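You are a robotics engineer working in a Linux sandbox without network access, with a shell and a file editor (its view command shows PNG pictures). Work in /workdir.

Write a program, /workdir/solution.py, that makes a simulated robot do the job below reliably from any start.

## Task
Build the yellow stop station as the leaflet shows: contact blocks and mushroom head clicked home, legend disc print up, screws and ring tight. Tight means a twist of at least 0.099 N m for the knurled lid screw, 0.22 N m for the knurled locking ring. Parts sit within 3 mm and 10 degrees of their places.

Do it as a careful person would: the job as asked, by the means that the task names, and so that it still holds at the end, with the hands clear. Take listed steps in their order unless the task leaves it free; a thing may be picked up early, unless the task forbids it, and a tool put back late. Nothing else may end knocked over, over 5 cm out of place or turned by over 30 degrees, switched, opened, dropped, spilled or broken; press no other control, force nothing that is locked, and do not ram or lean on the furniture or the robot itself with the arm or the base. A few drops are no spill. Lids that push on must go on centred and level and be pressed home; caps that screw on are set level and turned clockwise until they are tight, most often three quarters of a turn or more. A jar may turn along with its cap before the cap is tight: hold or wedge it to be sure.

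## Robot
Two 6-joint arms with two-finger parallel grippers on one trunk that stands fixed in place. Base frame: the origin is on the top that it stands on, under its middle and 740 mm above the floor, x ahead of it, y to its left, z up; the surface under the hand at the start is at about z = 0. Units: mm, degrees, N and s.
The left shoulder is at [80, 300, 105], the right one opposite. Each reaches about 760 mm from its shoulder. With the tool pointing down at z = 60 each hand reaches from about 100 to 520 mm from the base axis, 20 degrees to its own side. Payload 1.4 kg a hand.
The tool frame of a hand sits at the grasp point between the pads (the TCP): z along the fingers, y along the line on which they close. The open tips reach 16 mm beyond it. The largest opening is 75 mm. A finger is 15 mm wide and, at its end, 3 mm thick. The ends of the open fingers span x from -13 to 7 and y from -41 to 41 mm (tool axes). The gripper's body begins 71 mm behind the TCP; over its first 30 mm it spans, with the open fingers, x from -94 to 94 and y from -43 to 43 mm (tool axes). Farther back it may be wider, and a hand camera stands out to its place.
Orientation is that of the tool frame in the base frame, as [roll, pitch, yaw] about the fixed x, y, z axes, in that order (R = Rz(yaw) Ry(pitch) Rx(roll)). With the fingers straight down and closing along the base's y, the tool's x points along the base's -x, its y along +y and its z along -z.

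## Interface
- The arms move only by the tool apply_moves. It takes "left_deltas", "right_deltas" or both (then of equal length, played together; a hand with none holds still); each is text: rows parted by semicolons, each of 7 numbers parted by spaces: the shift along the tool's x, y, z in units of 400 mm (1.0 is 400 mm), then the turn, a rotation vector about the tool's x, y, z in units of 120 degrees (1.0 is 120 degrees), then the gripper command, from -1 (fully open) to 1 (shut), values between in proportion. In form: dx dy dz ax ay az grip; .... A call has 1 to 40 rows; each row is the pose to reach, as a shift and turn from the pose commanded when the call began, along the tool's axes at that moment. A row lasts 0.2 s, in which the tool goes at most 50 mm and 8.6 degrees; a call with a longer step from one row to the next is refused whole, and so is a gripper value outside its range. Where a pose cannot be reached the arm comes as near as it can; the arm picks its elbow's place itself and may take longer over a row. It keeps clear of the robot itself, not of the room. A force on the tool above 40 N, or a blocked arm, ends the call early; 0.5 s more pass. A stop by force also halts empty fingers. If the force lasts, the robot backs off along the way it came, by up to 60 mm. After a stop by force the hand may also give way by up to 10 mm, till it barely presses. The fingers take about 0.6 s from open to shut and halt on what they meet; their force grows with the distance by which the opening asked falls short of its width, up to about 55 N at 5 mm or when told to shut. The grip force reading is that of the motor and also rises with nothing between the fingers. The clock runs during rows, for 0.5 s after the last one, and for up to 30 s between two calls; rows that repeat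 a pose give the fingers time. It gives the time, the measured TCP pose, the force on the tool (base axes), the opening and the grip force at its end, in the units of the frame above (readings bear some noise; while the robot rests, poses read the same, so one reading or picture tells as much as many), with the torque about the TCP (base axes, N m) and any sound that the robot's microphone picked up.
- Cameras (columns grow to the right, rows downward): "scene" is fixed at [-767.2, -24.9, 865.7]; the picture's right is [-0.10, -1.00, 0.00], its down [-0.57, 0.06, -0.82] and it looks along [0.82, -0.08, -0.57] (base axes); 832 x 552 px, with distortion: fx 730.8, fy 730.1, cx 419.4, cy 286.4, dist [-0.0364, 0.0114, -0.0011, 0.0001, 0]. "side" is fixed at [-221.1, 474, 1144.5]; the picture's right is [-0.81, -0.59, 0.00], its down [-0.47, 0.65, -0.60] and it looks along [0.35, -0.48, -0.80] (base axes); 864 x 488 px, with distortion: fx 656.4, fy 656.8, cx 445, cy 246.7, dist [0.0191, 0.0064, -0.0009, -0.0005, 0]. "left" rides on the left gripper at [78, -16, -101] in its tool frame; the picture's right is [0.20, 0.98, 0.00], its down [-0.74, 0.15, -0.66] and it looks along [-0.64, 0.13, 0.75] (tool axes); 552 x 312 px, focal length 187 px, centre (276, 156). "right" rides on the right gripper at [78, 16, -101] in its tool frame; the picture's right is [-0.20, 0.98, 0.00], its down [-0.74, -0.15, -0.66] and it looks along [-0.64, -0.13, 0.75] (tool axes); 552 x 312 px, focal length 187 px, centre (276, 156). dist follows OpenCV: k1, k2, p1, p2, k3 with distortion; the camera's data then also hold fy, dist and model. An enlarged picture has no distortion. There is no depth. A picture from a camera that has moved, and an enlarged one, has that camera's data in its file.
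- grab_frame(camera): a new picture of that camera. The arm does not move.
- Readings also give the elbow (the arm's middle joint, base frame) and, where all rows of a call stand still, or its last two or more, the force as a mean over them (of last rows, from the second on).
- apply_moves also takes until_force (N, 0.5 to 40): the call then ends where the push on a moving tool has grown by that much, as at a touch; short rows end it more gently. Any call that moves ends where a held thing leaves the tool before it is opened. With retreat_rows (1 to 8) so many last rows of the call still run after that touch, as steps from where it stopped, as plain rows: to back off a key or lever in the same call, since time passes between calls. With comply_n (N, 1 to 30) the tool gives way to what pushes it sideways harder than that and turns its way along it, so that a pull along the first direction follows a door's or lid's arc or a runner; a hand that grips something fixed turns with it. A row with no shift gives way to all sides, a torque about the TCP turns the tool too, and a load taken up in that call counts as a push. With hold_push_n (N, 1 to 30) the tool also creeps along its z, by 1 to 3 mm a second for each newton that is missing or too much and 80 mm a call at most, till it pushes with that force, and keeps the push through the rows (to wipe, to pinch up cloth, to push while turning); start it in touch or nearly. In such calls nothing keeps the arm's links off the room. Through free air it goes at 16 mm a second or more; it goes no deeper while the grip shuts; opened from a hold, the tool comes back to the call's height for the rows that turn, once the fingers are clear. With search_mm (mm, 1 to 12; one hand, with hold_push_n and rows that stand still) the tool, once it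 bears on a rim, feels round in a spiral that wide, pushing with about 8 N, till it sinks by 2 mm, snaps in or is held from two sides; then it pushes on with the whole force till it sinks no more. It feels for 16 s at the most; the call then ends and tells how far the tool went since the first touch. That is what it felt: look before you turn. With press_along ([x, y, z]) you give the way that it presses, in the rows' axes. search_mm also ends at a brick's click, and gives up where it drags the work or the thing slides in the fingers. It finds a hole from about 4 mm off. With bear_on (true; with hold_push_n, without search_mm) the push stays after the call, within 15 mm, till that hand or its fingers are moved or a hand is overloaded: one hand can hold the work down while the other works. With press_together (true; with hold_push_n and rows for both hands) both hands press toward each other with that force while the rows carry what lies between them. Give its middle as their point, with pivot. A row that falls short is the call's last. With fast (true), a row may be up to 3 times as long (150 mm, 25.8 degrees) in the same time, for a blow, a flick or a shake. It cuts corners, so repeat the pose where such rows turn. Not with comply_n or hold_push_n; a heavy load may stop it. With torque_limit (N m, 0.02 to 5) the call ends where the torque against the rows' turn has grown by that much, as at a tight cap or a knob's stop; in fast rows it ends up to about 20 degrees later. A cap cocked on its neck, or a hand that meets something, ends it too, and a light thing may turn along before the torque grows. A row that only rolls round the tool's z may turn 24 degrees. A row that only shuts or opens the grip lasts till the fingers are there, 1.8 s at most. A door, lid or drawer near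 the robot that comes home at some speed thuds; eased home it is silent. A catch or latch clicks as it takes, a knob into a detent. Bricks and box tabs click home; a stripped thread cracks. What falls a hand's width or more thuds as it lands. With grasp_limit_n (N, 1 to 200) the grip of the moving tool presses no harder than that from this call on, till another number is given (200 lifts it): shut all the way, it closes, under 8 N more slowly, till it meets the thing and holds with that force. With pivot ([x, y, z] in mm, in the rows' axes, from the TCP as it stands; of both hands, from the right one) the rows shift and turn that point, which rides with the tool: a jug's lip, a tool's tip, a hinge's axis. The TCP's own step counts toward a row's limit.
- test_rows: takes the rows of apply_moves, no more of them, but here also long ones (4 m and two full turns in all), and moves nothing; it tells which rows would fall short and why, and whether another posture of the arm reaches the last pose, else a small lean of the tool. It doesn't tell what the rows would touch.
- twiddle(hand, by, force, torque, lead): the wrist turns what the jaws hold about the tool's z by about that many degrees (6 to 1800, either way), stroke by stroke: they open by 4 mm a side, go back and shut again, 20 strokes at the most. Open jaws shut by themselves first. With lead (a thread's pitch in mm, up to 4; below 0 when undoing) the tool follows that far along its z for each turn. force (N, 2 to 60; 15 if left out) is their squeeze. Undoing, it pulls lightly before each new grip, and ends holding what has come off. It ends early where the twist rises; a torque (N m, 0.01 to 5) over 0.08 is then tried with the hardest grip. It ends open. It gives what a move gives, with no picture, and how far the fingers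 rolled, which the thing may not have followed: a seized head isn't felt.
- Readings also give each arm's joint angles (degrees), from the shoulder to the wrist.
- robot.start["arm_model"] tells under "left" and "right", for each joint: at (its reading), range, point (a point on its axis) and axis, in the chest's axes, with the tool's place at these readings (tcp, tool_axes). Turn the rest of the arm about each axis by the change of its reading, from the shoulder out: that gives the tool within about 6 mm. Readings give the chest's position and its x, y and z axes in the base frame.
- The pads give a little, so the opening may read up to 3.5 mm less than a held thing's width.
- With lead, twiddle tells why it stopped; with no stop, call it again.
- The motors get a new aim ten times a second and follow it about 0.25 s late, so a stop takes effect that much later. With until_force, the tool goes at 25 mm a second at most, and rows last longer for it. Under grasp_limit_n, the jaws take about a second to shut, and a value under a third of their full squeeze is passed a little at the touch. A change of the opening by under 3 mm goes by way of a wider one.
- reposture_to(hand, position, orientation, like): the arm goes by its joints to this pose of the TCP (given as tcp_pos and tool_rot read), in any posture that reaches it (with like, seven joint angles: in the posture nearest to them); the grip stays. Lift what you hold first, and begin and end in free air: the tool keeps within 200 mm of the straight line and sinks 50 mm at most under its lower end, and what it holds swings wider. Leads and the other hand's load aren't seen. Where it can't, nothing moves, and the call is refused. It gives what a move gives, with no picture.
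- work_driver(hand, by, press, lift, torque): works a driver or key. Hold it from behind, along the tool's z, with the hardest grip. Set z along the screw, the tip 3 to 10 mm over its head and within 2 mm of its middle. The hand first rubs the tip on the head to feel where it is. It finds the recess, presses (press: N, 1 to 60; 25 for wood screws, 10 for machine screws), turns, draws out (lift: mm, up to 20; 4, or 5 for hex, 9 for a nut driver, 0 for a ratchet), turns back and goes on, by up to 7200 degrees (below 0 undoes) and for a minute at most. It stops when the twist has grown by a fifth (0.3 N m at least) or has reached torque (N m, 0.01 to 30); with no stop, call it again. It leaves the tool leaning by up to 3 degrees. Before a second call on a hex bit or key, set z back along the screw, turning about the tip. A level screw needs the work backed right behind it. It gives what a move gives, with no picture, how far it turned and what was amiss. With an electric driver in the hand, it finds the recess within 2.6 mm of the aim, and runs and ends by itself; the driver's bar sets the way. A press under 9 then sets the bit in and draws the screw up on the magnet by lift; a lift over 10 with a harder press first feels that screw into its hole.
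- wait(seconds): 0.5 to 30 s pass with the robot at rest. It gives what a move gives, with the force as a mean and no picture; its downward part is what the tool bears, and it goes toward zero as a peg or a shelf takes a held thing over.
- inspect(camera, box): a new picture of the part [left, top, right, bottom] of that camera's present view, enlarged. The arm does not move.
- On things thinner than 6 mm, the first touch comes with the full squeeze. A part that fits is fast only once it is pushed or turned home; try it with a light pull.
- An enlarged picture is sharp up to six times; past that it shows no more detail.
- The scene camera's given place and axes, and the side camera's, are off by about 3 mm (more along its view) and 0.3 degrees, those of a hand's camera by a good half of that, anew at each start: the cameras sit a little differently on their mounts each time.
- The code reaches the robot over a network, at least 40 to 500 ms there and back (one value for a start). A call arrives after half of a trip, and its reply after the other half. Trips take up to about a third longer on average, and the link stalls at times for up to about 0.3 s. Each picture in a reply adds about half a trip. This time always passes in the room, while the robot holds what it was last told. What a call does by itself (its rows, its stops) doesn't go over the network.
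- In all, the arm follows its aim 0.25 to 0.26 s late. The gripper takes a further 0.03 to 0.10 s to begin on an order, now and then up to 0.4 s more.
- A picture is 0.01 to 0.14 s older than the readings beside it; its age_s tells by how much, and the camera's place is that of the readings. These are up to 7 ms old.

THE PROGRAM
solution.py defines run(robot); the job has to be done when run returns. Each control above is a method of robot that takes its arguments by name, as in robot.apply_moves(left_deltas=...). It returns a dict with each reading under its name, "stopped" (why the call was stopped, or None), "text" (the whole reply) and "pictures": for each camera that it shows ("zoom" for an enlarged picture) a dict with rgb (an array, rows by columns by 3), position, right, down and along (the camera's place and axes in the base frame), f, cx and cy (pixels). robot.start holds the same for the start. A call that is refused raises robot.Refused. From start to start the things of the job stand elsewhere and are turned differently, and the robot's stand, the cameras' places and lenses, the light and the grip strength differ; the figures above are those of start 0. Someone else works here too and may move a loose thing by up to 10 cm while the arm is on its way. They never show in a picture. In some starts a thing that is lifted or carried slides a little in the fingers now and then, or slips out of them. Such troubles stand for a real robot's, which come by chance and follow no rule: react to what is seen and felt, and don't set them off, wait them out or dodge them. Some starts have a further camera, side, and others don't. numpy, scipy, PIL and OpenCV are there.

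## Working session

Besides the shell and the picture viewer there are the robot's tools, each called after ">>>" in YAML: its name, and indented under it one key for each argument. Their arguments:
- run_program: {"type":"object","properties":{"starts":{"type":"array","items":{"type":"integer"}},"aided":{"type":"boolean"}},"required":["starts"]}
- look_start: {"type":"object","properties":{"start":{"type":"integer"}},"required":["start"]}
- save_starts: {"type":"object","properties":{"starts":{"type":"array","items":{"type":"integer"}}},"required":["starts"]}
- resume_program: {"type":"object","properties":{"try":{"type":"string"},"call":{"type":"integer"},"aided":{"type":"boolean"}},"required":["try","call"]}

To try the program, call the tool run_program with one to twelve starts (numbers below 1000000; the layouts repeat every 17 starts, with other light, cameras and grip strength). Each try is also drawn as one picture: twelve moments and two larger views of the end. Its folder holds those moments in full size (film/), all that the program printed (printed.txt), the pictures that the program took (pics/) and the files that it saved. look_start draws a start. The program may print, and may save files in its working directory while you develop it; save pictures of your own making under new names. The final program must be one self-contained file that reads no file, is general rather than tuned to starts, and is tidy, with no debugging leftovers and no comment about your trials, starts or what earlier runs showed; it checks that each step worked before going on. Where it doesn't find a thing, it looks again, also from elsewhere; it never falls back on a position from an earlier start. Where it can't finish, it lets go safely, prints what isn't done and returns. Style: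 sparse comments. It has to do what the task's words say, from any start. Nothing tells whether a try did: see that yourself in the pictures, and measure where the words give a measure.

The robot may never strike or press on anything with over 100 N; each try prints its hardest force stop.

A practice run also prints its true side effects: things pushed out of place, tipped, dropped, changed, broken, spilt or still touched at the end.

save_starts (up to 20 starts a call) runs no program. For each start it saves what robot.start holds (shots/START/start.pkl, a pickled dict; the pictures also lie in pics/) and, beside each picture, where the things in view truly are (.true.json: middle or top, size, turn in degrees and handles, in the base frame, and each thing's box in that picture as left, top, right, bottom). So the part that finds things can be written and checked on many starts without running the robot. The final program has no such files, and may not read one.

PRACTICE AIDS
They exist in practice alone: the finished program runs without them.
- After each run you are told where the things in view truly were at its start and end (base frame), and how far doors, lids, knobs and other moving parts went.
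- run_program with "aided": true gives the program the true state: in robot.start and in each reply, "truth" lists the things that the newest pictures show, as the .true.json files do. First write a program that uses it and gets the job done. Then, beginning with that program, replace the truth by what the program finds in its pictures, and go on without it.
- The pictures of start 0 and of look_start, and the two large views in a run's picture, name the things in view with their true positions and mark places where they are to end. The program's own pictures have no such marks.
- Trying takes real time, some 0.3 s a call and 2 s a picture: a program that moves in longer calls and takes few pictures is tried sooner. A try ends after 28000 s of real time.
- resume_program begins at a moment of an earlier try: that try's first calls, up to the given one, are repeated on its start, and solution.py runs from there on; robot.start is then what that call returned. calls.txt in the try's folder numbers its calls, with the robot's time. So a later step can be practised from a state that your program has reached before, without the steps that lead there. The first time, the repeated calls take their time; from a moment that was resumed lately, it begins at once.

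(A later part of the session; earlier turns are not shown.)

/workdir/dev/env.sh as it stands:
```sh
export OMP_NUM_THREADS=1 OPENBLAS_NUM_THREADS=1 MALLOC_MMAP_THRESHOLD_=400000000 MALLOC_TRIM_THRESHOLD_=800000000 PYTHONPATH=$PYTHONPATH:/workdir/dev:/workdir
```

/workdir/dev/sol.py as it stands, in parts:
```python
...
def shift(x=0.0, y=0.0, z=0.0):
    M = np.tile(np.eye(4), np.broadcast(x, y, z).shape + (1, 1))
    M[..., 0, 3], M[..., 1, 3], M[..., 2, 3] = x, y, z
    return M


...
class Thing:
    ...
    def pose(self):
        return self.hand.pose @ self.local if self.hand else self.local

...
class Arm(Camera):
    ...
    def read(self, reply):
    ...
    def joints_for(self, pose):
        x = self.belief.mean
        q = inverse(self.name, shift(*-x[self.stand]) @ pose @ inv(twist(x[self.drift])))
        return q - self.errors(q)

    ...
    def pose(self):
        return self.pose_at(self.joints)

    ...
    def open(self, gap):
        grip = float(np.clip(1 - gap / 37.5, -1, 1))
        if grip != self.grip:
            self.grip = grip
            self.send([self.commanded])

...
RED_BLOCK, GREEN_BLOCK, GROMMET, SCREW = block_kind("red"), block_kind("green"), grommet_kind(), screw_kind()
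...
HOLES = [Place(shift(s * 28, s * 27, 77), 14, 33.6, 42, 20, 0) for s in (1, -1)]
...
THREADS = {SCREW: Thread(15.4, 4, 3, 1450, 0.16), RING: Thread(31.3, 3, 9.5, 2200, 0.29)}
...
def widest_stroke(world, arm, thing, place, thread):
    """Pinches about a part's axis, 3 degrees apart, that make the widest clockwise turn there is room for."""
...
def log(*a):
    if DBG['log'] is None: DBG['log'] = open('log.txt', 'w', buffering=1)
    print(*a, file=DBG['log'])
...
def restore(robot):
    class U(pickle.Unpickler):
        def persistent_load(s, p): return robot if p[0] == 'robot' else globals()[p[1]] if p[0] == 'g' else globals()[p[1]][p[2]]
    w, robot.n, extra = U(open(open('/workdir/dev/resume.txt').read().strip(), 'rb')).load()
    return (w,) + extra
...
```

```bash
cd /workdir && . dev/env.sh && (python3 dev/tplan.py 0 1 2 3 4 5 6 7 8 > /tmp/a.txt & python3 dev/tplan.py 9 10 11 12 13 14 15 16 > /tmp/b.txt; wait); cat /tmp/a.txt /tmp/b.txt | cut -c1-330
```

```text
== layout 0 [ 303. -132.]
   red b r4.1/12 | green r3.6/12 | red b r4.4/12 | gromm r3.7/12 | gromm r11.1/-25 r3.7/12 | lid r3.2/12 | screw r15.8/-12 r8.0/-35 | screw r15.5/12 r8.0/-35 | legen r3.6/22 | ring r3.9/12 | mushr r3.2/12 33s
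== layout 1 [ 392. -185.]
   red b r5.2/22 | green r4.2/12 | red b r4.9/12 | gromm r4.7/22 | gromm r4.3/12 | lid r4.1/22 | screw r15.6/12 r8.5/-35 | screw r26.4/40(-20, 0)tilt 0.00 r9.2/-35 | legen r4.2/22 | ring r4.5/12 | mushr r3.8/12 22s
== layout 2 [ 330. -224.]
   red b r4.0/12 | green r3.4/12 | red b r4.0/12 | gromm r3.3/12 | gromm r3.7/12 | lid r3.2/12 | screw r14.7/12 r7.9/-35 | screw r15.2/12 r7.8/-35 | legen r3.5/22 | ring r5.5/32 | mushr r4.1/0 23s
== layout 3 [ 380. -214.]
   red b r4.6/12 | green r3.8/12 | red b r4.5/12 | gromm r3.8/12 | gromm r4.2/12 | lid r3.6/12 | screw r9.2/-35 | screw r16.0/12 r8.3/-35 | legen r4.0/22 | ring r5.5/22 | mushr r3.9/12 13s
== layout 4 [ 367. -121.]
   red b r4.8/12 | green r4.0/12 | red b r4.7/12 | gromm r4.0/12 | gromm r4.5/12 | lid r3.8/12 | screw r15.4/12 r8.5/-35 | screw r8.6/-35 | legen r4.2/22 | ring r4.8/12 | mushr r3.8/12 15s
== layout 5 [ 369. -103.]
   red b r4.7/12 | green r4.3/12 | red b r4.7/12 | gromm r4.1/12 | gromm r14.7/-12* r4.3/12 | lid r3.9/12 | screw r16.0/12 r8.8/-35 | screw r8.9/-35 | legen r4.4/22 | ring r5.2/22 | mushr r3.9/12 19s
== layout 6 [ 282. -148.]
   red b r9.4/-25 | green l9.4/32 | red b r4.4/12 | gromm r3.3/12 | gromm l8.2/40 | lid r3.0/12 | screw r15.3/22 r7.8/-35 | screw r29.1/40(50, 0)tilt 0.00 r8.5/-35 | legen r3.1/12 | ring r3.6/12 | mushr r3.0/12 24s
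== layout 7 [ 329. -306.]
   red b r3.9/12 | green r3.4/12 | red b r3.9/12 | gromm r3.2/12 | gromm r3.4/12 | lid r3.1/12 | screw r15.6/22 r7.9/-35 | screw r16.2/22 r7.9/-35 | legen r4.2/32 | ring r4.1/12 | mushr r3.0/12 22s
== layout 8 [282.  74.]
   red b l4.6/12 | green l3.9/12 | red b l4.6/12 | gromm l4.0/12 | gromm l4.0/12 | lid r6.8/12 | screw r11.0/-35 | screw r15.0/22 r9.4/-35 | legen l4.7/32 | ring r5.6/12 | mushr l3.4/12 13s
== layout 9 [305.  83.]
   red b l4.6/12 | green l4.0/12 | red b l7.8/-12 | gromm l4.3/12 | gromm l4.4/12 | lid l4.7/32 | screw l16.0/0 l8.3/-35 | screw l16.3/22 l9.4/-35 | legen l4.8/32 | ring l4.3/12 | mushr l3.6/12 20s
== layout 10 [ 400. -129.]
   red b r5.0/12 | green r4.5/12 | red b r5.2/12 | gromm r4.3/12 | gromm r4.6/12 | lid r4.0/12 | screw r8.9/-35 | screw r17.1/22 r8.8/-35 | legen r5.1/22 | ring r4.7/12 | mushr r4.1/12 12s
== layout 11 [ 403. -191.]
   red b r5.4/0 | green r4.5/12 | red b r6.2/0 | gromm r4.3/12 | gromm r4.4/12 | lid r3.9/12 | screw r15.6/-12 r8.5/-35 | screw r16.3/12 r8.6/-35 | legen r5.1/32 | ring r4.5/12 | mushr r3.9/12 19s
== layout 12 [ 288. -193.]
   red b r3.9/12 | green r3.3/12 | red b r4.2/22 | gromm r3.1/12 | gromm r3.4/12 | lid r2.9/12 | screw r21.3/32(10, 0)tilt 0.00 r7.7/-35 | screw r7.8/-35 | legen r3.0/12 | ring r3.5/12 | mushr r2.8/12 21s
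== layout 13 [ 361. -163.]
   red b r4.5/12 | green r3.8/12 | red b r4.4/12 | gromm r3.8/12 | gromm r4.2/12 | lid r3.5/12 | screw r15.1/12 r8.3/-35 | screw r15.6/46 | legen r4.2/22 | ring r4.3/12 | mushr r3.6/12 19s
== layout 14 [ 259. -305.]
   red b r3.4/12 | green r2.7/12 | red b r3.3/12 | gromm r2.7/12 | gromm r3.3/12 | lid r2.3/12 | screw r14.3/12 r7.5/-35 | screw r14.7/46 | legen r2.7/12 | ring r3.1/12 | mushr r2.4/12 16s
== layout 15 [ 378. -187.]
   red b r5.1/12 | green r4.3/12 | red b r4.7/12 | gromm r4.0/12 | gromm r4.6/22 | lid r3.7/12 | screw r15.4/12 r8.4/-35 | screw r38.4/46*(-15, 1.5)tilt -0.26 r9.1/-35 | legen r4.0/22 | ring r4.4/12 | mushr r3.6/12 21s
== layout 16 [ 371. -143.]
   red b r4.8/12 | green r4.0/12 | red b r4.7/12 | gromm r4.2/12 | gromm r4.7/12 | lid r3.8/12 | screw r15.2/12 r8.5/-35 | screw r15.5/12 r8.5/-35 | legen r5.2/32 | ring r6.2/32 | mushr r3.7/12 20s
```

>>> run_program:
  starts: [1021,1026,1028,1033,1035,1025,1029,1032]

```text
start 1021: the program ran to its end; ended at 616 s after 410 calls; force stops 0; side effects: none; picture: runs/024_start1021/film.png
truly, at the start (base frame, mm): stop station base middle [392.0, -185.0, 24.0], turned -45.0 degrees; cable grommet middle [581.0, -196.0, 10.0], turned 150.0 degrees; cable grommet middle [208.0, -38.0, 10.0], turned 84.0 degrees; stop station lid middle [525.0, -410.0, 30.0], turned -124.0 degrees; legend disc middle [599.0, -309.0, 31.0], turned -46.0 degrees; contact block middle [513.0, -127.0, 22.0], turned -154.0 degrees; contact block middle [324.0, -86.0, 22.0], turned -11.0 degrees; contact block middle [281.0, -386.0, 22.0], turned -140.0 degrees; knurled lid screw middle [604.0, -508.0, 8.0], turned 141.0 degrees; knurled lid screw middle [442.0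, -325.0, 8.0], turned -145.0 degrees; knurled locking ring middle [234.0, -251.0, 5.0], turned -129.0 degrees; mushroom head middle [138.0, -163.0, 11.0], turned 139.0 degrees; screw holder middle [568.0, -277.0, 18.0], turned -46.0 degrees; stop station leaflet middle [546.0, 38.0, 133.0], turned -45.0 degrees
truly, at the end (base frame, mm): stop station base middle [392.0, -185.0, 24.0], turned -45.0 degrees; cable grommet middle [367.0, -160.0, 32.0], turned 135.0 degrees; cable grommet middle [417.0, -209.0, 32.0], turned -46.0 degrees; stop station lid middle [392.0, -185.0, 73.0], turned -45.0 degrees; legend disc middle [599.0, -309.0, 31.0], turned -46.0 degrees; contact block middle [380.0, -172.0, 36.0], turned 135.0 degrees; contact block middle [392.0, -185.0, 35.0], turned -45.0 degrees; contact block middle [404.0, -197.0, 35.0], turned 135.0 degrees; knurled lid screw middle [604.0, -508.0, 8.0], turned 141.0 degrees; knurled lid screw middle [431.0, -185.0, 70.0], turned 106.0 degrees; knurled locking ring middle [234.0, -251.0, 5.0], turned -129.0 degrees; mushroom head middle [138.0, -163.0, 11.0], turned 139.0 degrees; screw holder middle [568.0, -277.0, 18.0], turned -46.0 degrees; stop station leaflet middle [546.0, 38.0, 133.0], turned -45.0 degrees
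the grommet is not where it should be; trying again
the grommet has not dropped into its place; trying again
the screw is not between the fingers; trying again
the screw is not between the fingers; trying again
the screw is not between the fingers; giving up
Not done, as the screw is not between the fingers: screw, screw, legend disc, ring, mushroom head

start 1026: the program ran to its end; ended at 915 s after 609 calls; force stops 0; side effects: none; picture: runs/024_start1026/film.png
truly, at the start (base frame, mm): stop station base middle [282.0, -148.0, 24.0], turned -47.0 degrees; cable grommet middle [426.0, -131.0, 10.0], turned -138.0 degrees; cable grommet middle [73.0, 40.0, 10.0], turned -117.0 degrees; stop station lid middle [370.0, -382.0, 30.0], turned 141.0 degrees; legend disc middle [489.0, -288.0, 31.0], turned -54.0 degrees; contact block middle [140.0, -12.0, 22.0], turned 168.0 degrees; contact block middle [126.0, -217.0, 22.0], turned -128.0 degrees; contact block middle [168.0, -300.0, 22.0], turned -10.0 degrees; knurled lid screw middle [565.0, -245.0, 8.0], turned -116.0 degrees; knurled lid screw middle [655.0, -213.0, 8.0], turned 44.0 degrees; knurled locking ring middle [288.0, -296.0, 5.0], turned -63.0 degrees; mushroom head middle [104.0, -117.0, 11.0], turned -147.0 degrees; screw holder middle [462.0, -252.0, 18.0], turned -54.0 degrees; stop station leaflet middle [493.0, 14.0, 133.0], turned -46.0 degrees
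truly, at the end (base frame, mm): stop station base middle [282.0, -148.0, 24.0], turned -47.0 degrees; cable grommet middle [258.0, -122.0, 32.0], turned 133.0 degrees; cable grommet middle [343.0, -202.0, 11.0], turned 156.0 degrees; stop station lid middle [370.0, -382.0, 30.0], turned 141.0 degrees; legend disc middle [489.0, -288.0, 31.0], turned -54.0 degrees; contact block middle [294.0, -160.0, 35.0], turned 133.0 degrees; contact block middle [282.0, -148.0, 35.0], turned -47.0 degrees; contact block middle [270.0, -136.0, 35.0], turned -47.0 degrees; knurled lid screw middle [565.0, -245.0, 8.0], turned -116.0 degrees; knurled lid screw middle [655.0, -213.0, 8.0], turned 44.0 degrees; knurled locking ring middle [288.0, -296.0, 5.0], turned -63.0 degrees; mushroom head middle [104.0, -117.0, 11.0], turned -147.0 degrees; screw holder middle [462.0, -252.0, 18.0], turned -54.0 degrees; stop station leaflet middle [493.0, 13.0, 133.0], turned -46.0 degrees
the red block is not where it should be; trying again
the grommet has not dropped into its place; trying again
the grommet is not where it should be; trying again
the grommet is not where it should be; trying again
the grommet is not where it should be; trying again
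the grommet is not where it should be; trying again
the grommet has been moved; trying again
the grommet is not where it should be; trying again
the grommet has been moved; trying again
the grommet is not where it should be; giving up
Not done, as the grommet is not where it should be: grommet, lid, screw, screw, legend disc, ring, mushroom head

start 1028: the program ran to its end; ended at 1116 s after 580 calls; force stops 0; side effects: none; picture: runs/024_start1028/film.png
truly, at the start (base frame, mm): stop station base middle [282.0, 74.0, 24.0], turned -121.0 degrees; cable grommet middle [378.0, 215.0, 10.0], turned 171.0 degrees; cable grommet middle [398.0, 95.0, 10.0], turned 49.0 degrees; stop station lid middle [443.0, -248.0, 30.0], turned -46.0 degrees; legend disc middle [432.0, -126.0, 31.0], turned -93.0 degrees; contact block middle [186.0, 219.0, 22.0], turned -171.0 degrees; contact block middle [470.0, 376.0, 22.0], turned -21.0 degrees; contact block middle [312.0, 265.0, 22.0], turned -54.0 degrees; knurled lid screw middle [165.0, -100.0, 8.0], turned 100.0 degrees; knurled lid screw middle [340.0, -133.0, 8.0], turned 110.0 degrees; knurled locking ring middle [326.0, -227.0, 5.0], turned -39.0 degrees; mushroom head middle [427.0, 251.0, 11.0], turned -13.0 degrees; screw holder middle [434.0, -81.0, 18.0], turned -93.0 degrees; stop station leaflet middle [584.0, 120.0, 133.0], turned -87.0 degrees
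truly, at the end (base frame, mm): stop station base middle [280.0, 74.0, 24.0], turned -121.0 degrees; cable grommet middle [299.0, 105.0, 32.0], turned 59.0 degrees; cable grommet middle [263.0, 44.0, 32.0], turned -121.0 degrees; stop station lid middle [280.0, 74.0, 73.0], turned -121.0 degrees; legend disc middle [280.0, 74.0, 78.0], turned -68.0 degrees; contact block middle [289.0, 89.0, 35.0], turned 59.0 degrees; contact block middle [280.0, 74.0, 35.0], turned -121.0 degrees; contact block middle [272.0, 60.0, 35.0], turned -121.0 degrees; knurled lid screw middle [271.0, 112.0, 67.0], turned 23.0 degrees; knurled lid screw middle [289.0, 36.0, 67.0], turned 110.0 degrees; knurled locking ring middle [280.0, 74.0, 84.0], turned -20.0 degrees; mushroom head middle [280.0, 74.0, 104.0], turned -71.0 degrees; screw holder middle [434.0, -81.0, 18.0], turned -93.0 degrees; stop station leaflet middle [584.0, 120.0, 133.0], turned -87.0 degrees

start 1033: the program ran to its end; ended at 341 s after 275 calls; force stops 0; side effects: none; picture: runs/024_start1033/film.png
truly, at the start (base frame, mm): stop station base middle [361.0, -163.0, 24.0], turned -136.0 degrees; cable grommet middle [321.0, -269.0, 10.0], turned 150.0 degrees; cable grommet middle [214.0, -40.0, 10.0], turned 160.0 degrees; stop station lid middle [224.0, -397.0, 30.0], turned -14.0 degrees; legend disc middle [602.0, -250.0, 31.0], turned -23.0 degrees; contact block middle [212.0, -157.0, 22.0], turned 71.0 degrees; contact block middle [281.0, -236.0, 22.0], turned -122.0 degrees; contact block middle [408.0, -262.0, 22.0], turned -121.0 degrees; knurled lid screw middle [690.0, -281.0, 8.0], turned -57.0 degrees; knurled lid screw middle [290.0, -316.0, 8.0], turned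 -96.0 degrees; knurled locking ring middle [509.0, -452.0, 5.0], turned -37.0 degrees; mushroom head middle [294.0, 15.0, 11.0], turned 88.0 degrees; screw holder middle [561.0, -233.0, 18.0], turned -23.0 degrees; stop station leaflet middle [533.0, 42.0, 133.0], turned -46.0 degrees
truly, at the end (base frame, mm): stop station base middle [361.0, -163.0, 24.0], turned -136.0 degrees; cable grommet middle [386.0, -138.0, 32.0], turned -136.0 degrees; cable grommet middle [214.0, -40.0, 10.0], turned 160.0 degrees; stop station lid middle [224.0, -397.0, 30.0], turned -14.0 degrees; legend disc middle [602.0, -250.0, 31.0], turned -23.0 degrees; contact block middle [373.0, -151.0, 35.0], turned 44.0 degrees; contact block middle [361.0, -163.0, 35.0], turned -136.0 degrees; contact block middle [348.0, -175.0, 35.0], turned -136.0 degrees; knurled lid screw middle [690.0, -281.0, 8.0], turned -57.0 degrees; knurled lid screw middle [290.0, -316.0, 8.0], turned -96.0 degrees; knurled locking ring middle [509.0, -452.0, 5.0], turned -37.0 degrees; mushroom head middle [294.0, 15.0, 11.0], turned 88.0 degrees; stop station leaflet middle [533.0, 42.0, 133.0], turned -46.0 degrees; screw holder middle [561.0, -233.0, 18.0], turned -23.0 degrees
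the grommet has not dropped into its place; trying again
no grasp brings the grommet to its place; trying again
no grasp brings the grommet to its place; trying again
no grasp brings the grommet to its place; trying again
no grasp brings the grommet to its place; trying again
no grasp brings the grommet to its place; trying again
no grasp brings the grommet to its place; trying again
no grasp brings the grommet to its place; trying again
no grasp brings the grommet to its place; giving up
Not done, as no grasp brings the grommet to its place: grommet, grommet, lid, screw, screw, legend disc, ring, mushroom head

start 1035: the program ran to its end; ended at 830 s after 420 calls; force stops 0; side effects: none; picture: runs/024_start1035/film.png
truly, at the start (base frame, mm): stop station base middle [378.0, -187.0, 24.0], turned -45.0 degrees; cable grommet middle [547.0, -156.0, 10.0], turned 147.0 degrees; cable grommet middle [410.0, -46.0, 10.0], turned 10.0 degrees; stop station lid middle [417.0, -453.0, 30.0], turned -19.0 degrees; legend disc middle [577.0, -294.0, 31.0], turned -40.0 degrees; contact block middle [236.0, -14.0, 22.0], turned 112.0 degrees; contact block middle [501.0, -129.0, 22.0], turned -10.0 degrees; contact block middle [439.0, -90.0, 22.0], turned 98.0 degrees; knurled lid screw middle [314.0, -106.0, 8.0], turned 143.0 degrees; knurled lid screw middle [733.0, -292.0, 8.0], turned 148.0 degrees; knurled locking ring middle [536.0, -363.0, 5.0], turned 159.0 degrees; mushroom head middle [344.0, -14.0, 11.0], turned -171.0 degrees; screw holder middle [542.0, -265.0, 18.0], turned -40.0 degrees; stop station leaflet middle [610.0, -31.0, 133.0], turned -48.0 degrees
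truly, at the end (base frame, mm): stop station base middle [378.0, -188.0, 24.0], turned -45.0 degrees; cable grommet middle [354.0, -163.0, 32.0], turned 135.0 degrees; cable grommet middle [403.0, -213.0, 32.0], turned -45.0 degrees; stop station lid middle [378.0, -188.0, 73.0], turned -45.0 degrees; legend disc middle [577.0, -294.0, 31.0], turned -40.0 degrees; contact block middle [390.0, -200.0, 35.0], turned -45.0 degrees; contact block middle [378.0, -188.0, 35.0], turned -44.0 degrees; contact block middle [366.0, -176.0, 35.0], turned -44.0 degrees; knurled lid screw middle [417.0, -188.0, 67.0], turned 91.0 degrees; knurled lid screw middle [772.0, -322.0, 8.0], turned -50.0 degrees; knurled locking ring middle [536.0, -363.0, 5.0], turned 159.0 degrees; mushroom head middle [344.0, -14.0, 11.0], turned -171.0 degrees; screw holder middle [542.0, -265.0, 18.0], turned -40.0 degrees
the screw was not grasped; trying again
a pose is out of reach; trying again
a pose is out of reach; trying again
the screw was not grasped; trying again
no grasp brings the screw to its place; trying again
no grasp brings the screw to its place; trying again
no grasp brings the screw to its place; trying again
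no grasp brings the screw to its place; trying again
no grasp brings the screw to its place; giving up
Not done, as no grasp brings the screw to its place: screw, legend disc, ring, mushroom head

start 1025: the program ran to its end; ended at 934 s after 588 calls; force stops 0; side effects: sb head is still touched; picture: runs/024_start1025/film.png
truly, at the start (base frame, mm): stop station base middle [369.0, -103.0, 24.0], turned 18.0 degrees; cable grommet middle [267.0, -332.0, 10.0], turned -17.0 degrees; cable grommet middle [50.0, -81.0, 10.0], turned 106.0 degrees; stop station lid middle [342.0, -461.0, 30.0], turned -66.0 degrees; legend disc middle [600.0, -345.0, 31.0], turned -70.0 degrees; contact block middle [249.0, -194.0, 22.0], turned -146.0 degrees; contact block middle [211.0, -81.0, 22.0], turned 135.0 degrees; contact block middle [372.0, -286.0, 22.0], turned -13.0 degrees; knurled lid screw middle [461.0, -515.0, 8.0], turned -41.0 degrees; knurled lid screw middle [460.0, -216.0, 8.0], turned 156.0 degrees; knurled locking ring middle [574.0, -495.0, 5.0], turned 13.0 degrees; mushroom head middle [223.0, 45.0, 11.0], turned -158.0 degrees; stop station leaflet middle [570.0, 11.0, 133.0], turned -42.0 degrees
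truly, at the end (base frame, mm): stop station base middle [369.0, -103.0, 24.0], turned 18.0 degrees; cable grommet middle [403.0, -92.0, 32.0], turned 18.0 degrees; cable grommet middle [336.0, -114.0, 32.0], turned 18.0 degrees; stop station lid middle [369.0, -103.0, 73.0], turned 18.0 degrees; legend disc middle [370.0, -104.0, 79.0], turned -37.0 degrees; contact block middle [353.0, -108.0, 35.0], turned -162.0 degrees; contact block middle [369.0, -103.0, 35.0], turned 18.0 degrees; contact block middle [386.0, -98.0, 35.0], turned 18.0 degrees; knurled lid screw middle [351.0, -137.0, 67.0], turned 100.0 degrees; knurled lid screw middle [388.0, -69.0, 67.0], turned -121.0 degrees; knurled locking ring middle [574.0, -495.0, 5.0], turned 13.0 degrees; mushroom head middle [216.0, -398.0, 144.0], turned 53.0 degrees; screw holder middle [584.0, -302.0, 18.0], turned -70.0 degrees; stop station leaflet middle [570.0, 11.0, 133.0], turned -42.0 degrees
the screw is not where it should be; trying again
the base is not where it should be; trying again
the ring is not where it should be; trying again
the ring can't be set down as it is held; trying again
the ring can't be set down as it is held; trying again
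the ring can't be set down as it is held; trying again
the ring can't be set down as it is held; trying again
the ring can't be set down as it is held; trying again
the ring can't be set down as it is held; trying again
the ring can't be set down as it is held; trying again
the ring can't be set down as it is held; giving up
Not done, as the ring can't be set down as it is held: ring, mushroom head

start 1029: the program ran to its end; ended at 1298 s after 756 calls; force stops 0; side effects: none; picture: runs/024_start1029/film.png
truly, at the start (base frame, mm): stop station base middle [305.0, 83.0, 24.0], turned 73.0 degrees; cable grommet middle [451.0, 148.0, 10.0], turned 71.0 degrees; cable grommet middle [204.0, 317.0, 10.0], turned -145.0 degrees; stop station lid middle [321.0, -208.0, 30.0], turned -87.0 degrees; legend disc middle [453.0, -119.0, 31.0], turned -85.0 degrees; contact block middle [204.0, 253.0, 22.0], turned 163.0 degrees; contact block middle [288.0, 380.0, 22.0], turned 149.0 degrees; contact block middle [186.0, -1.0, 22.0], turned -28.0 degrees; knurled lid screw middle [440.0, 106.0, 8.0], turned -76.0 degrees; knurled lid screw middle [155.0, -189.0, 8.0], turned -28.0 degrees; knurled locking ring middle [343.0, -96.0, 5.0], turned 64.0 degrees; mushroom head middle [176.0, 378.0, 11.0], turned 47.0 degrees; screw holder middle [448.0, -74.0, 18.0], turned -85.0 degrees; stop station leaflet middle [610.0, 84.0, 133.0], turned -89.0 degrees
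truly, at the end (base frame, mm): stop station base middle [306.0, 83.0, 24.0], turned 73.0 degrees; cable grommet middle [295.0, 49.0, 32.0], turned 73.0 degrees; cable grommet middle [316.0, 117.0, 32.0], turned 73.0 degrees; stop station lid middle [306.0, 83.0, 73.0], turned -107.0 degrees; legend disc middle [306.0, 83.0, 78.0], turned -85.0 degrees; contact block middle [301.0, 67.0, 35.0], turned 73.0 degrees; contact block middle [306.0, 83.0, 35.0], turned 73.0 degrees; contact block middle [311.0, 99.0, 35.0], turned -107.0 degrees; knurled lid screw middle [288.0, 118.0, 67.0], turned 14.0 degrees; knurled lid screw middle [323.0, 48.0, 67.0], turned -11.0 degrees; knurled locking ring middle [306.0, 83.0, 84.0], turned 64.0 degrees; mushroom head middle [306.0, 83.0, 104.0], turned -77.0 degrees; screw holder middle [448.0, -74.0, 18.0], turned -85.0 degrees
the red block doesn't come in line with its place; trying again
the grommet doesn't go in; trying again
the grommet doesn't go in; trying again
the grommet doesn't go in; trying again

start 1032: the program ran to its end; ended at 877 s after 514 calls; force stops 0; side effects: none; picture: runs/024_start1032/film.png
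truly, at the start (base frame, mm): stop station base middle [288.0, -193.0, 24.0], turned -47.0 degrees; cable grommet middle [217.0, -44.0, 10.0], turned -117.0 degrees; cable grommet middle [115.0, 60.0, 10.0], turned -80.0 degrees; stop station lid middle [279.0, -409.0, 30.0], turned 149.0 degrees; legend disc middle [507.0, -387.0, 31.0], turned -70.0 degrees; contact block middle [290.0, -45.0, 22.0], turned 75.0 degrees; contact block middle [303.0, -3.0, 22.0], turned 27.0 degrees; contact block middle [89.0, -73.0, 22.0], turned -69.0 degrees; knurled lid screw middle [204.0, -295.0, 8.0], turned 125.0 degrees; knurled lid screw middle [339.0, -539.0, 8.0], turned 152.0 degrees; knurled locking ring middle [401.0, -126.0, 5.0], turned 128.0 degrees; mushroom head middle [175.0, -73.0, 11.0], turned 60.0 degrees; screw holder middle [492.0, -345.0, 18.0], turned -70.0 degrees; stop station leaflet middle [490.0, 0.0, 133.0], turned -45.0 degrees
truly, at the end (base frame, mm): stop station base middle [287.0, -195.0, 24.0], turned -48.0 degrees; cable grommet middle [311.0, -221.0, 32.0], turned 132.0 degrees; cable grommet middle [263.0, -168.0, 32.0], turned 132.0 degrees; stop station lid middle [287.0, -194.0, 73.0], turned 132.0 degrees; legend disc middle [507.0, -387.0, 31.0], turned -70.0 degrees; contact block middle [276.0, -182.0, 35.0], turned -48.0 degrees; contact block middle [287.0, -195.0, 35.0], turned -48.0 degrees; contact block middle [299.0, -207.0, 35.0], turned 132.0 degrees; knurled lid screw middle [326.0, -197.0, 67.0], turned 63.0 degrees; knurled lid screw middle [248.0, -192.0, 67.0], turned 84.0 degrees; knurled locking ring middle [401.0, -126.0, 5.0], turned 128.0 degrees; mushroom head middle [175.0, -73.0, 11.0], turned 60.0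 degrees; screw holder middle [492.0, -345.0, 18.0], turned -70.0 degrees; stop station leaflet middle [490.0, 0.0, 133.0], turned -45.0 degrees
the grommet is not where it should be; trying again
the legend disc is not where it should be; trying again
the legend disc has been moved; trying again
the legend disc has been moved; trying again
the legend disc has been moved; trying again
the legend disc has been moved; trying again
the legend disc has been moved; trying again
the legend disc has been moved; trying again
the legend disc has been moved; trying again
the legend disc has been moved; giving up
Not done, as the legend disc has been moved: legend disc, ring, mushroom head
```

```bash
cd /workdir; awk 'NR%6==0' dev/mon.log | cut -c1-150; cat > dev/L.sh <<'E'
#!/bin/bash
# L.sh start [from-pattern-count]
d=$(ls -d /workdir/runs/*_start$1 | tail -1)
grep -v ' ok s=0.[789]' $d/log.txt | grep -v ' ok s=1' | grep -v ' rec ' | grep -v '  miss' | grep -v 'at grasp' | cut -c1-${2:-170}
E
chmod +x dev/L.sh; grep -h END runs/024_*/log.txt; dev/L.sh 1021 | tail -60
```

```text
END 6 t=616 cpu 111 rss 198
END 9 t=934 cpu 119 rss 202
END 4 t=915 cpu 223 rss 194
END 11 t=1116 cpu 99 rss 193
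END 11 t=1298 cpu 139 rss 198
END 8 t=876 cpu 121 rss 196
END 3 t=341 cpu 114 rss 199
END 7 t=830 cpu 112 rss 201
CHECKPOINT 178 DONE red block t=214
  plan grommet [ 583.86 -197.12    0.  ] right total 5.6 direct lean 32 w 21 0.0 None tilt -0.00
  fit060 right grommet BAD s=0.00 z=0.0 len=128 [-0.  0.  0. -0.  0. -0.]
TROUBLE the grommet is not where it should be t=219
  plan grommet [212.24 -37.16   0.  ] right total 4.2 direct lean 12 w 21 0.0 None tilt -0.00
  fit062 right grommet BAD s=0.90 z=6.2 len=126 [ 4.41  1.98  2.34  0.09 -0.24  0.04]
  fit064 right grommet ok s=0.69 z=2.1 len=135 [-0.79 -0.89  0.95  0.09 -0.02  0.05]
  shut 20.4 21 55.1
  fit065 right grommet(held) ok LOOSE s=0.90 z=1.1 len=93 [-2.18  0.01  2.46  0.8  -1.52  0.31]
  target 1 4.9
  lowered 11.5 [-0.84  0.31 11.53 -0.23  0.43 -0.25] False
    best_of grommet [0.85 0.84 0.75 0.44 0.37 0.4  0.31 0.33 0.21]
  height grommet 0.85 [ 0.18 -0.26 -0.09 -0.    0.05 -0.19]
CHECKPOINT 212 DONE grommet t=269
  plan grommet [ 654.17 -224.1     0.01] right total 9.6 direct lean 50 w 21 0.0 None tilt 0.00
  fit080 right grommet ok LOOSE s=0.85 z=0.7 len=136 [ 1.2   0.13 -0.16 -0.04  0.03 -0.1 ]
  shut 19.7 21 55.3
  target 0 8.0
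  SOUND right 319.7 ['heard: pop']
  fit095 right grommet(held) ok s=0.66 z=0.4 len=117 [ 0.13 -0.02  0.    0.01 -0.07  0.04]
  lowered 11.5 [-2.91 -0.43 15.18 -0.66  0.86 -0.22] False
  fit097 right grommet(held) ok s=0.64 z=0.6 len=115 [ 0.13 -0.01 -0.01  0.02 -0.14  0.07]
  lowered 11.5 [-2.69  0.71 11.76 -0.25  0.68 -0.3 ] False
    best_of grommet [0.44 0.51 0.47 0.47 0.35 0.14 0.2  0.28 0.38]
  fit099 right grommet ok s=0.51 z=3.4 len=142 [-0.46  2.29  1.91 -0.46  0.63  0.04]
  height grommet 0.51 [-0.45  2.29  4.41 -0.46  0.63  0.04]
TROUBLE the grommet has not dropped into its place t=328
  plan grommet [ 367.33 -161.38   27.8 ] right total 18.8 via table lean 22 w 21 0.0 (0, 3) tilt 0.01
  shut 19.7 21 54.5
  target table [ 312. -260.    0.] 10.1 rest 9.8
  plan grommet [ 312.65 -259.38    0.04] right total 4.4 direct lean 12 w 21 0.0 None tilt 0.00
  shut 19.9 21 55.0
  target 0 4.3
  lowered 11.5 [-0.    0.09 11.77 -0.23 -0.02 -0.22] False
    best_of grommet [0.96 0.97 0.95 0.42 0.42 0.44 0.4  0.32 0.32]
  height grommet 0.97 [0.83 0.04 2.02 0.25 0.89 0.07]
CHECKPOINT 305 DONE grommet t=416
  plan lid [ 522.75 -407.42   -0.18] right total 4.1 direct lean 22 w 20.6 0.0 None tilt -0.00
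  shut 20.6 20.6 54.9
  target 0 4.0
  press 15 F [2.83, 0.15, 15.26] z 92.8 []
  lowered 0 [ 0.28  0.68 -0.49 -0.02 -0.19 -0.22] False
CHECKPOINT 333 DONE lid t=465
  plan screw [ 434.21 -314.66    7.7 ] right total 16.0 via table lean 12 w 15.4 0.0 None tilt -0.00
  shut 14.6 15.4 54.8
  target table [ 326.6  -349.72    7.7 ] 14.4 rest 14.0
  plan screw [ 324.83 -351.26    7.64] right total 8.6 direct lean -35 w 15.4 0.0 None tilt 0.00
  shut 14.4 15.4 55.1
  target 1 6.5
  fit141 right base ok s=0.68 z=0.9 len=210 [ 0.28  0.06  0.17 -0.02 -0.1  -0.15]
  fit147 right base ok s=0.68 z=0.7 len=234 [ 0.06  0.07  0.17  0.01 -0.03 -0.06]
  lowered 27.6 [-0.47  0.09 27.3  -0.27  0.11 -0.05] False
  fit149 right base ok s=0.64 z=0.5 len=296 [ 0.14  0.14  0.01  0.02 -0.05 -0.  ]
  lowered 14 [-0.25 -0.16 14.62 -0.27  0.08 -0.02] False
    best_of screw [0.62 0.79 0.8  0.8  0.31 0.23 0.3  0.3  0.25 0.23 0.2  0.2  0.2  0.21 0.21]
  height screw 0.80 [ 0.74  0.12  3.93  0.18 -0.33  0.  ]
TROUBLE the screw is not between the fingers t=577
TROUBLE the screw is not between the fingers t=591
TROUBLE the screw is not between the fingers t=605
END 6 t=616 cpu 111 rss 198awk: fatal: cannot open file `dev/mon.log' for reading: No such file or directory
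```

```bash
cd /workdir && ls /workdir/dev/mon* ; tail -32 runs/024_start1021/calls.txt | cut -c1-220; tail -12 runs/024_start1021/log.txt; ls runs/024_start1021/fits | tail -5; cat dev/pic.py mont.py
```

```text
/workdir/dev/mon.sh
379 561.2 s apply_moves
380 563.7 s apply_moves
381 563.8 s inspect
382 566.4 s apply_moves
383 570.4 s apply_moves
384 570.5 s inspect
385 572.7 s apply_moves
386 575.8 s apply_moves
387 577.4 s apply_moves
388 578.4 s apply_moves
389 581.5 s apply_moves
390 581.6 s inspect
391 582.9 s apply_moves
392 584.3 s apply_moves
393 584.4 s inspect
394 586.7 s apply_moves
395 589.7 s apply_moves
396 591.3 s apply_moves
397 592.4 s apply_moves
398 595.4 s apply_moves
399 595.5 s inspect
400 596.8 s apply_moves
401 598.3 s apply_moves
402 598.4 s inspect
403 600.7 s apply_moves
404 603.7 s apply_moves
405 605.1 s apply_moves
406 606.2 s apply_moves
407 609.2 s apply_moves
408 609.3 s inspect
409 613.0 s apply_moves
410 615.7 s apply_moves
  lowered 14 [-0.25 -0.16 14.62 -0.27  0.08 -0.02] False
  fit151 right base ok s=0.79 z=0.9 len=218 [ 0.69 -0.03 -0.12  0.02 -0.05  0.09]
    best_of screw [0.62 0.79 0.8  0.8  0.31 0.23 0.3  0.3  0.25 0.23 0.2  0.2  0.2  0.21 0.21]
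  fit152 right screw ok s=0.80 z=3.0 len=41 [-0.25  0.39 -3.57  0.19  0.32  0.  ]
  height screw 0.80 [ 0.74  0.12  3.93  0.18 -0.33  0.  ]
  fit153 right base ok s=0.84 z=1.8 len=436 [-1.   -0.9   0.09 -0.19 -0.01  0.08]
TROUBLE the screw is not between the fingers t=577
  fit154 right base ok s=0.84 z=1.4 len=432 [ 0.57 -0.79  0.14 -0.15 -0.05  0.24]
TROUBLE the screw is not between the fingers t=591
  fit155 right base ok s=0.89 z=0.9 len=436 [ 0.29 -0.51 -0.02 -0.09 -0.01  0.16]
TROUBLE the screw is not between the fingers t=605
END 6 t=616 cpu 111 rss 198
151.jpg
152.jpg
153.jpg
154.jpg
155.jpg
"pic.py run call0 call1 [cols scale]: montage of the inspect pictures of those calls -> /tmp/m.png"
import sys,glob,os,json,subprocess
d='/workdir/runs/'+sys.argv[1];a,b=int(sys.argv[2]),int(sys.argv[3])
calls=[l.split() for l in open(d+'/calls.txt') if l[0].isdigit()];ins=[(int(c[0]),c[1]) for c in calls if c[-1]=='inspect']
fs=sorted(glob.glob(d+'/pics/*_zoom.png'),key=lambda f:int(os.path.basename(f).split('_')[0]))
ins=ins[len(ins)-len(fs):];sel=[(c,f) for c,f in zip(ins,fs) if a<=c[0]<=b]
for c,f in sel: j=json.load(open(f[:-3]+'json'));print(c,os.path.basename(f),j.get('position'),j.get('f'))
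subprocess.run(['python3','/workdir/mont.py','/tmp/m.png']+(sys.argv[4:6] or ['3','1'])+[f for c,f in sel])
import sys
from PIL import Image
def mont(files,out,cols=2,scale=1.0):
    ims=[Image.open(f).convert('RGB') for f in files]
    ims=[i.resize((int(i.width*scale),int(i.height*scale)),Image.LANCZOS) for i in ims]
    w=max(i.width for i in ims);h=max(i.height for i in ims)
    W=Image.new('RGB',(w*cols,h*((len(ims)+cols-1)//cols)))
    for k,im in enumerate(ims): W.paste(im,(w*(k%cols),h*(k//cols)))
    W.save(out)
if __name__=='__main__':
    mont(sys.argv[4:],sys.argv[1],int(sys.argv[2]),float(sys.argv[3]))
```

View /workdir/runs/024_start1021/film.png

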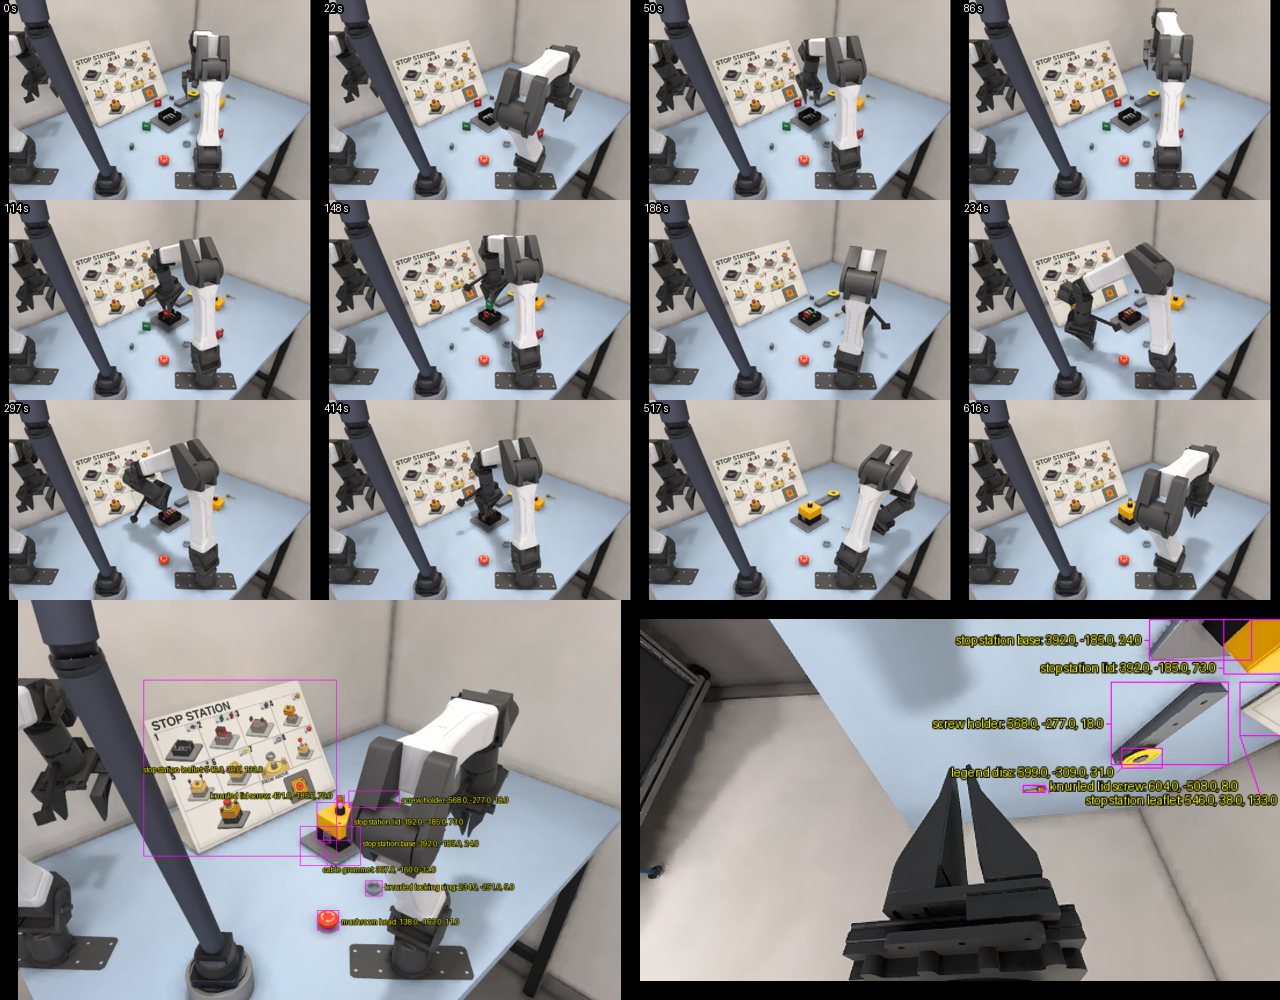

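```bash
cd /workdir && . dev/env.sh && python3 dev/pic.py 024_start1021 381 402 3 0.8; python3 - <<'E'
exec(open('/workdir/dev/sol.py').read())
class R: pass
open('/workdir/dev/resume.txt','w').write('/workdir/runs/024_start1021/ck_333.pkl')
w=restore(R())[0];arm=w.arms[0]
th=[t for t in w.things if t.kind is SCREW][0]
print(w.belief.mean[arm.offsets],w.belief.mean[arm.stand])
for pl in HOLES:
    tools=widest_stroke(w,arm,th,pl,THREADS[SCREW]);print(len(tools),(w.station.pose@tools[0])[:3,3])
    for up in (0,5,10,14,18,22,26): print(up,arm.joints_for(shift(z=up)@w.station.pose@tools[0]))
E
```

```text
(381, '563.8') 426_zoom.png [276.6, -221.3, 137.8] 495.3
(384, '570.5') 429_zoom.png [404.1, -122.1, 229.6] 377.1
(390, '581.6') 436_zoom.png [420.5, -120.2, 255.9] 187.3
(393, '584.4') 439_zoom.png [401.4, -125.2, 224.1] 381.6
(399, '595.5') 445_zoom.png [417.2, -121.9, 255.4] 187.3
(402, '598.4') 448_zoom.png [402.1, -124.9, 223.6] 377.1
[ 0.51 -0.44  0.04 -4.03  1.03  3.55] [-19.58   1.    -2.51]
82 [ 350.48 -180.79   95.14]
0 [  27.4     9.99  100.37   74.13   88.73 -113.5 ]
5 [  27.4     9.88   99.36   75.25   88.73 -113.5 ]
10 [  27.4     9.8    98.32   76.38   88.73 -113.5 ]
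14 [  27.4     9.74   97.47   77.28   88.73 -113.5 ]
18 [  27.4     9.7    96.61   78.18   88.73 -113.5 ]
22 [  27.4     9.68   95.73   79.08   88.73 -113.5 ]
26 [  27.4     9.66   94.84   79.99   88.73 -113.5 ]
21 [ 428.26 -182.4    94.89]
0 [10.79 36.03 63.81 84.5  88.83 55.89]
5 [10.79 36.15 62.48 85.72 88.83 55.89]
10 [10.79 36.3  61.09 86.95 88.83 55.89]
14 [10.79 36.45 59.94 87.96 88.83 55.89]
18 [10.79 36.62 58.74 88.98 88.83 55.89]
22 [10.79 36.81 57.5  90.03 88.83 55.89]
26 [10.79 37.03 56.21 91.09 88.83 55.89]
```

View /tmp/m.png

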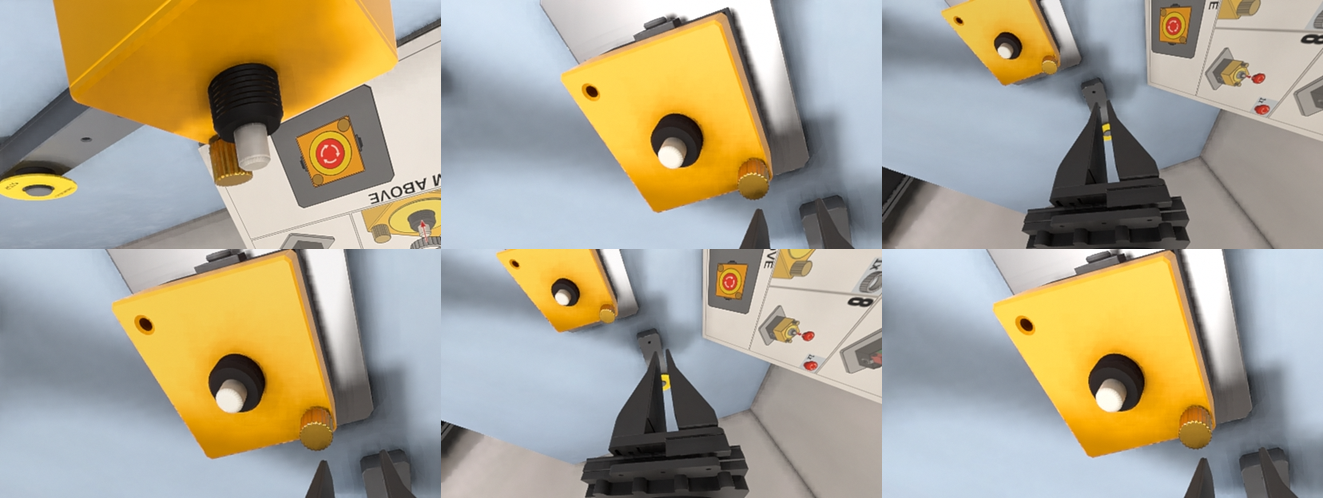

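```bash
cd /workdir && dev/L.sh 1026 | sed -n '/DONE red block/,$p' | awk '/DONE red/{n++} n>=2' | head -90; echo ======; dev/L.sh 1033 | awk '/DONE red/{n++} n>=2' | head -40
```

```text
CHECKPOINT 215 DONE red block t=363
  plan grommet [ 421.67 -129.7     0.  ] left total 16.5 via table lean 32 w 15 4.0 None tilt 0.00
  shut 13.9 15 56.8
  target table [192. -56.   0.] 11.7 rest 10.9
  plan grommet [193.53 -54.97  -0.1 ] left total 5.8 direct lean 12 w 21 0.0 None tilt 0.00
  shut 19.9 21 57.4
  target 0 5.9
  lowered 11.5 [ 0.43 -0.22  8.94  0.07 -0.21 -0.14] False
    best_of grommet [0.97 0.97 0.96 0.42 0.43 0.45 0.32 0.26 0.22]
  height grommet 0.97 [ 0.4  -0.07  0.81 -0.08  0.49 -0.05]
CHECKPOINT 259 DONE grommet t=446
  plan grommet [65.77 41.77 -0.01] left total 10.1 direct lean 46 w 21 0.0 None tilt 0.00
  shut 20.1 21 57.1
  target 0 10.0
  lowered 11.5 [-3.52 -1.54 14.33  0.09  1.06  0.56] False
    best_of grommet [0.   0.   0.   0.   0.   0.01 0.02 0.06 0.08]
  fit128 left grommet ok s=0.08 z=1.1 len=72 [ 0.17 -0.44 -1.09  0.23  0.43 -0.05]
  height grommet 0.08 [ 0.21 -0.45 18.91  0.23  0.43 -0.05]
TROUBLE the grommet has not dropped into its place t=507
  fit135 right grommet ok s=0.64 z=0.1 len=125 [-0.01  0.01 -0.03 -0.03  0.   -0.03]
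  plan grommet [ 336.91 -200.15   -0.  ] right total 5.6 direct lean 22 w 21 0.0 None tilt 0.00
  fit136 right grommet ok LOOSE s=0.64 z=1.7 len=111 [-6.19  0.73 -0.43 -0.02  0.06  1.16]
  fit137 right grommet BAD s=0.56 z=2.3 len=111 [-1.43 -0.37 -0.67  0.02 -0.01 -0.53]
TROUBLE the grommet is not where it should be t=622
  plan grommet [ 335.68 -203.96   -0.  ] right total 5.1 direct lean 12 w 21 0.0 None tilt -0.00
  fit140 right grommet ok s=0.60 z=2.6 len=96 [-3.13 -4.57  0.11 -0.05  0.09 -0.19]
  fit141 right grommet BAD s=0.50 z=2.6 len=126 [-1.25  1.32  0.47  0.04  0.12 -0.88]
TROUBLE the grommet is not where it should be t=696
  fit142 left grommet ok s=0.66 z=0.3 len=102 [ 0.23 -0.08 -0.26  0.01 -0.03  1.05]
  plan grommet [ 339.89 -201.63   -0.02] right total 3.5 direct lean 12 w 21 0.0 None tilt -0.00
  fit143 right grommet BAD s=0.44 z=1.7 len=120 [ 0.32  0.02 -0.52 -0.   -0.01 -1.84]
TROUBLE the grommet is not where it should be t=739
  fit144 left grommet ok s=0.68 z=0.2 len=107 [ 0.56 -0.02 -0.19  0.01 -0.03 -0.36]
  plan grommet [ 339.62 -201.21   -0.01] right total 3.6 direct lean 12 w 21 0.0 None tilt -0.00
  fit145 right grommet BAD s=0.46 z=1.6 len=118 [-0.34  0.43 -0.5   0.02  0.   -1.71]
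TROUBLE the grommet is not where it should be t=785
  fit146 left grommet ok s=0.67 z=0.3 len=103 [ 0.56 -0.04 -0.22  0.01 -0.03  0.09]
  plan grommet [ 339.45 -201.41   -0.01] right total 3.5 direct lean 12 w 21 0.0 None tilt 0.00
  fit147 right grommet BAD s=0.48 z=0.8 len=114 [-0.09 -0.19 -0.35 -0.03 -0.   -0.54]
  fit148 right grommet ok s=0.59 z=0.8 len=113 [ 0.05 -0.14 -0.48  0.01  0.02 -0.14]
TROUBLE the grommet has been moved t=828
  plan grommet [ 340.35 -201.95   -0.05] right total 4.2 direct lean 12 w 21 0.0 None tilt 0.00
  fit149 right grommet BAD s=0.52 z=0.8 len=121 [-0.63  0.08  0.02 -0.03  0.05 -0.23]
TROUBLE the grommet is not where it should be t=840
  fit150 left grommet ok s=0.66 z=0.2 len=108 [ 0.58  0.02 -0.15 -0.01 -0.02 -1.49]
  plan grommet [ 340.27 -201.28   -0.01] right total 3.5 direct lean 12 w 21 0.0 None tilt 0.00
  fit151 right grommet BAD s=0.48 z=0.8 len=111 [ 0.2   0.56 -0.39  0.01 -0.01 -0.33]
  fit152 right grommet ok s=0.61 z=0.8 len=118 [ 0.02 -0.04 -0.49  0.01  0.03  0.24]
TROUBLE the grommet has been moved t=885
  plan grommet [ 340.67 -202.45   -0.05] right total 4.0 direct lean 12 w 21 0.0 None tilt 0.00
  fit153 right grommet BAD s=0.51 z=1.5 len=124 [-1.03  0.33 -0.68  0.04  0.07 -0.37]
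TROUBLE the grommet is not where it should be t=897
END 4 t=915 cpu 223 rss 194
======
CHECKPOINT 145 DONE red block t=193
  plan grommet [ 323.22 -273.23   -0.01] right total 3.8 direct lean 12 w 21 0.0 None tilt 0.00
  shut 19.7 21 56.9
  target 1 3.9
  lowered 11.5 [ 0.53  0.15 13.01 -0.11 -0.39  0.22] False
    best_of grommet [0.81 0.84 0.85 0.45 0.43 0.4  0.37 0.31 0.3 ]
  height grommet 0.85 [-1.34  0.38  2.67 -0.41 -1.15 -0.14]
TROUBLE the grommet has not dropped into its place t=239
TROUBLE no grasp brings the grommet to its place t=239
TROUBLE no grasp brings the grommet to its place t=239
TROUBLE no grasp brings the grommet to its place t=239
TROUBLE no grasp brings the grommet to its place t=239
TROUBLE no grasp brings the grommet to its place t=239
TROUBLE no grasp brings the grommet to its place t=239
TROUBLE no grasp brings the grommet to its place t=239
TROUBLE no grasp brings the grommet to its place t=239
END 3 t=341 cpu 114 rss 199
```

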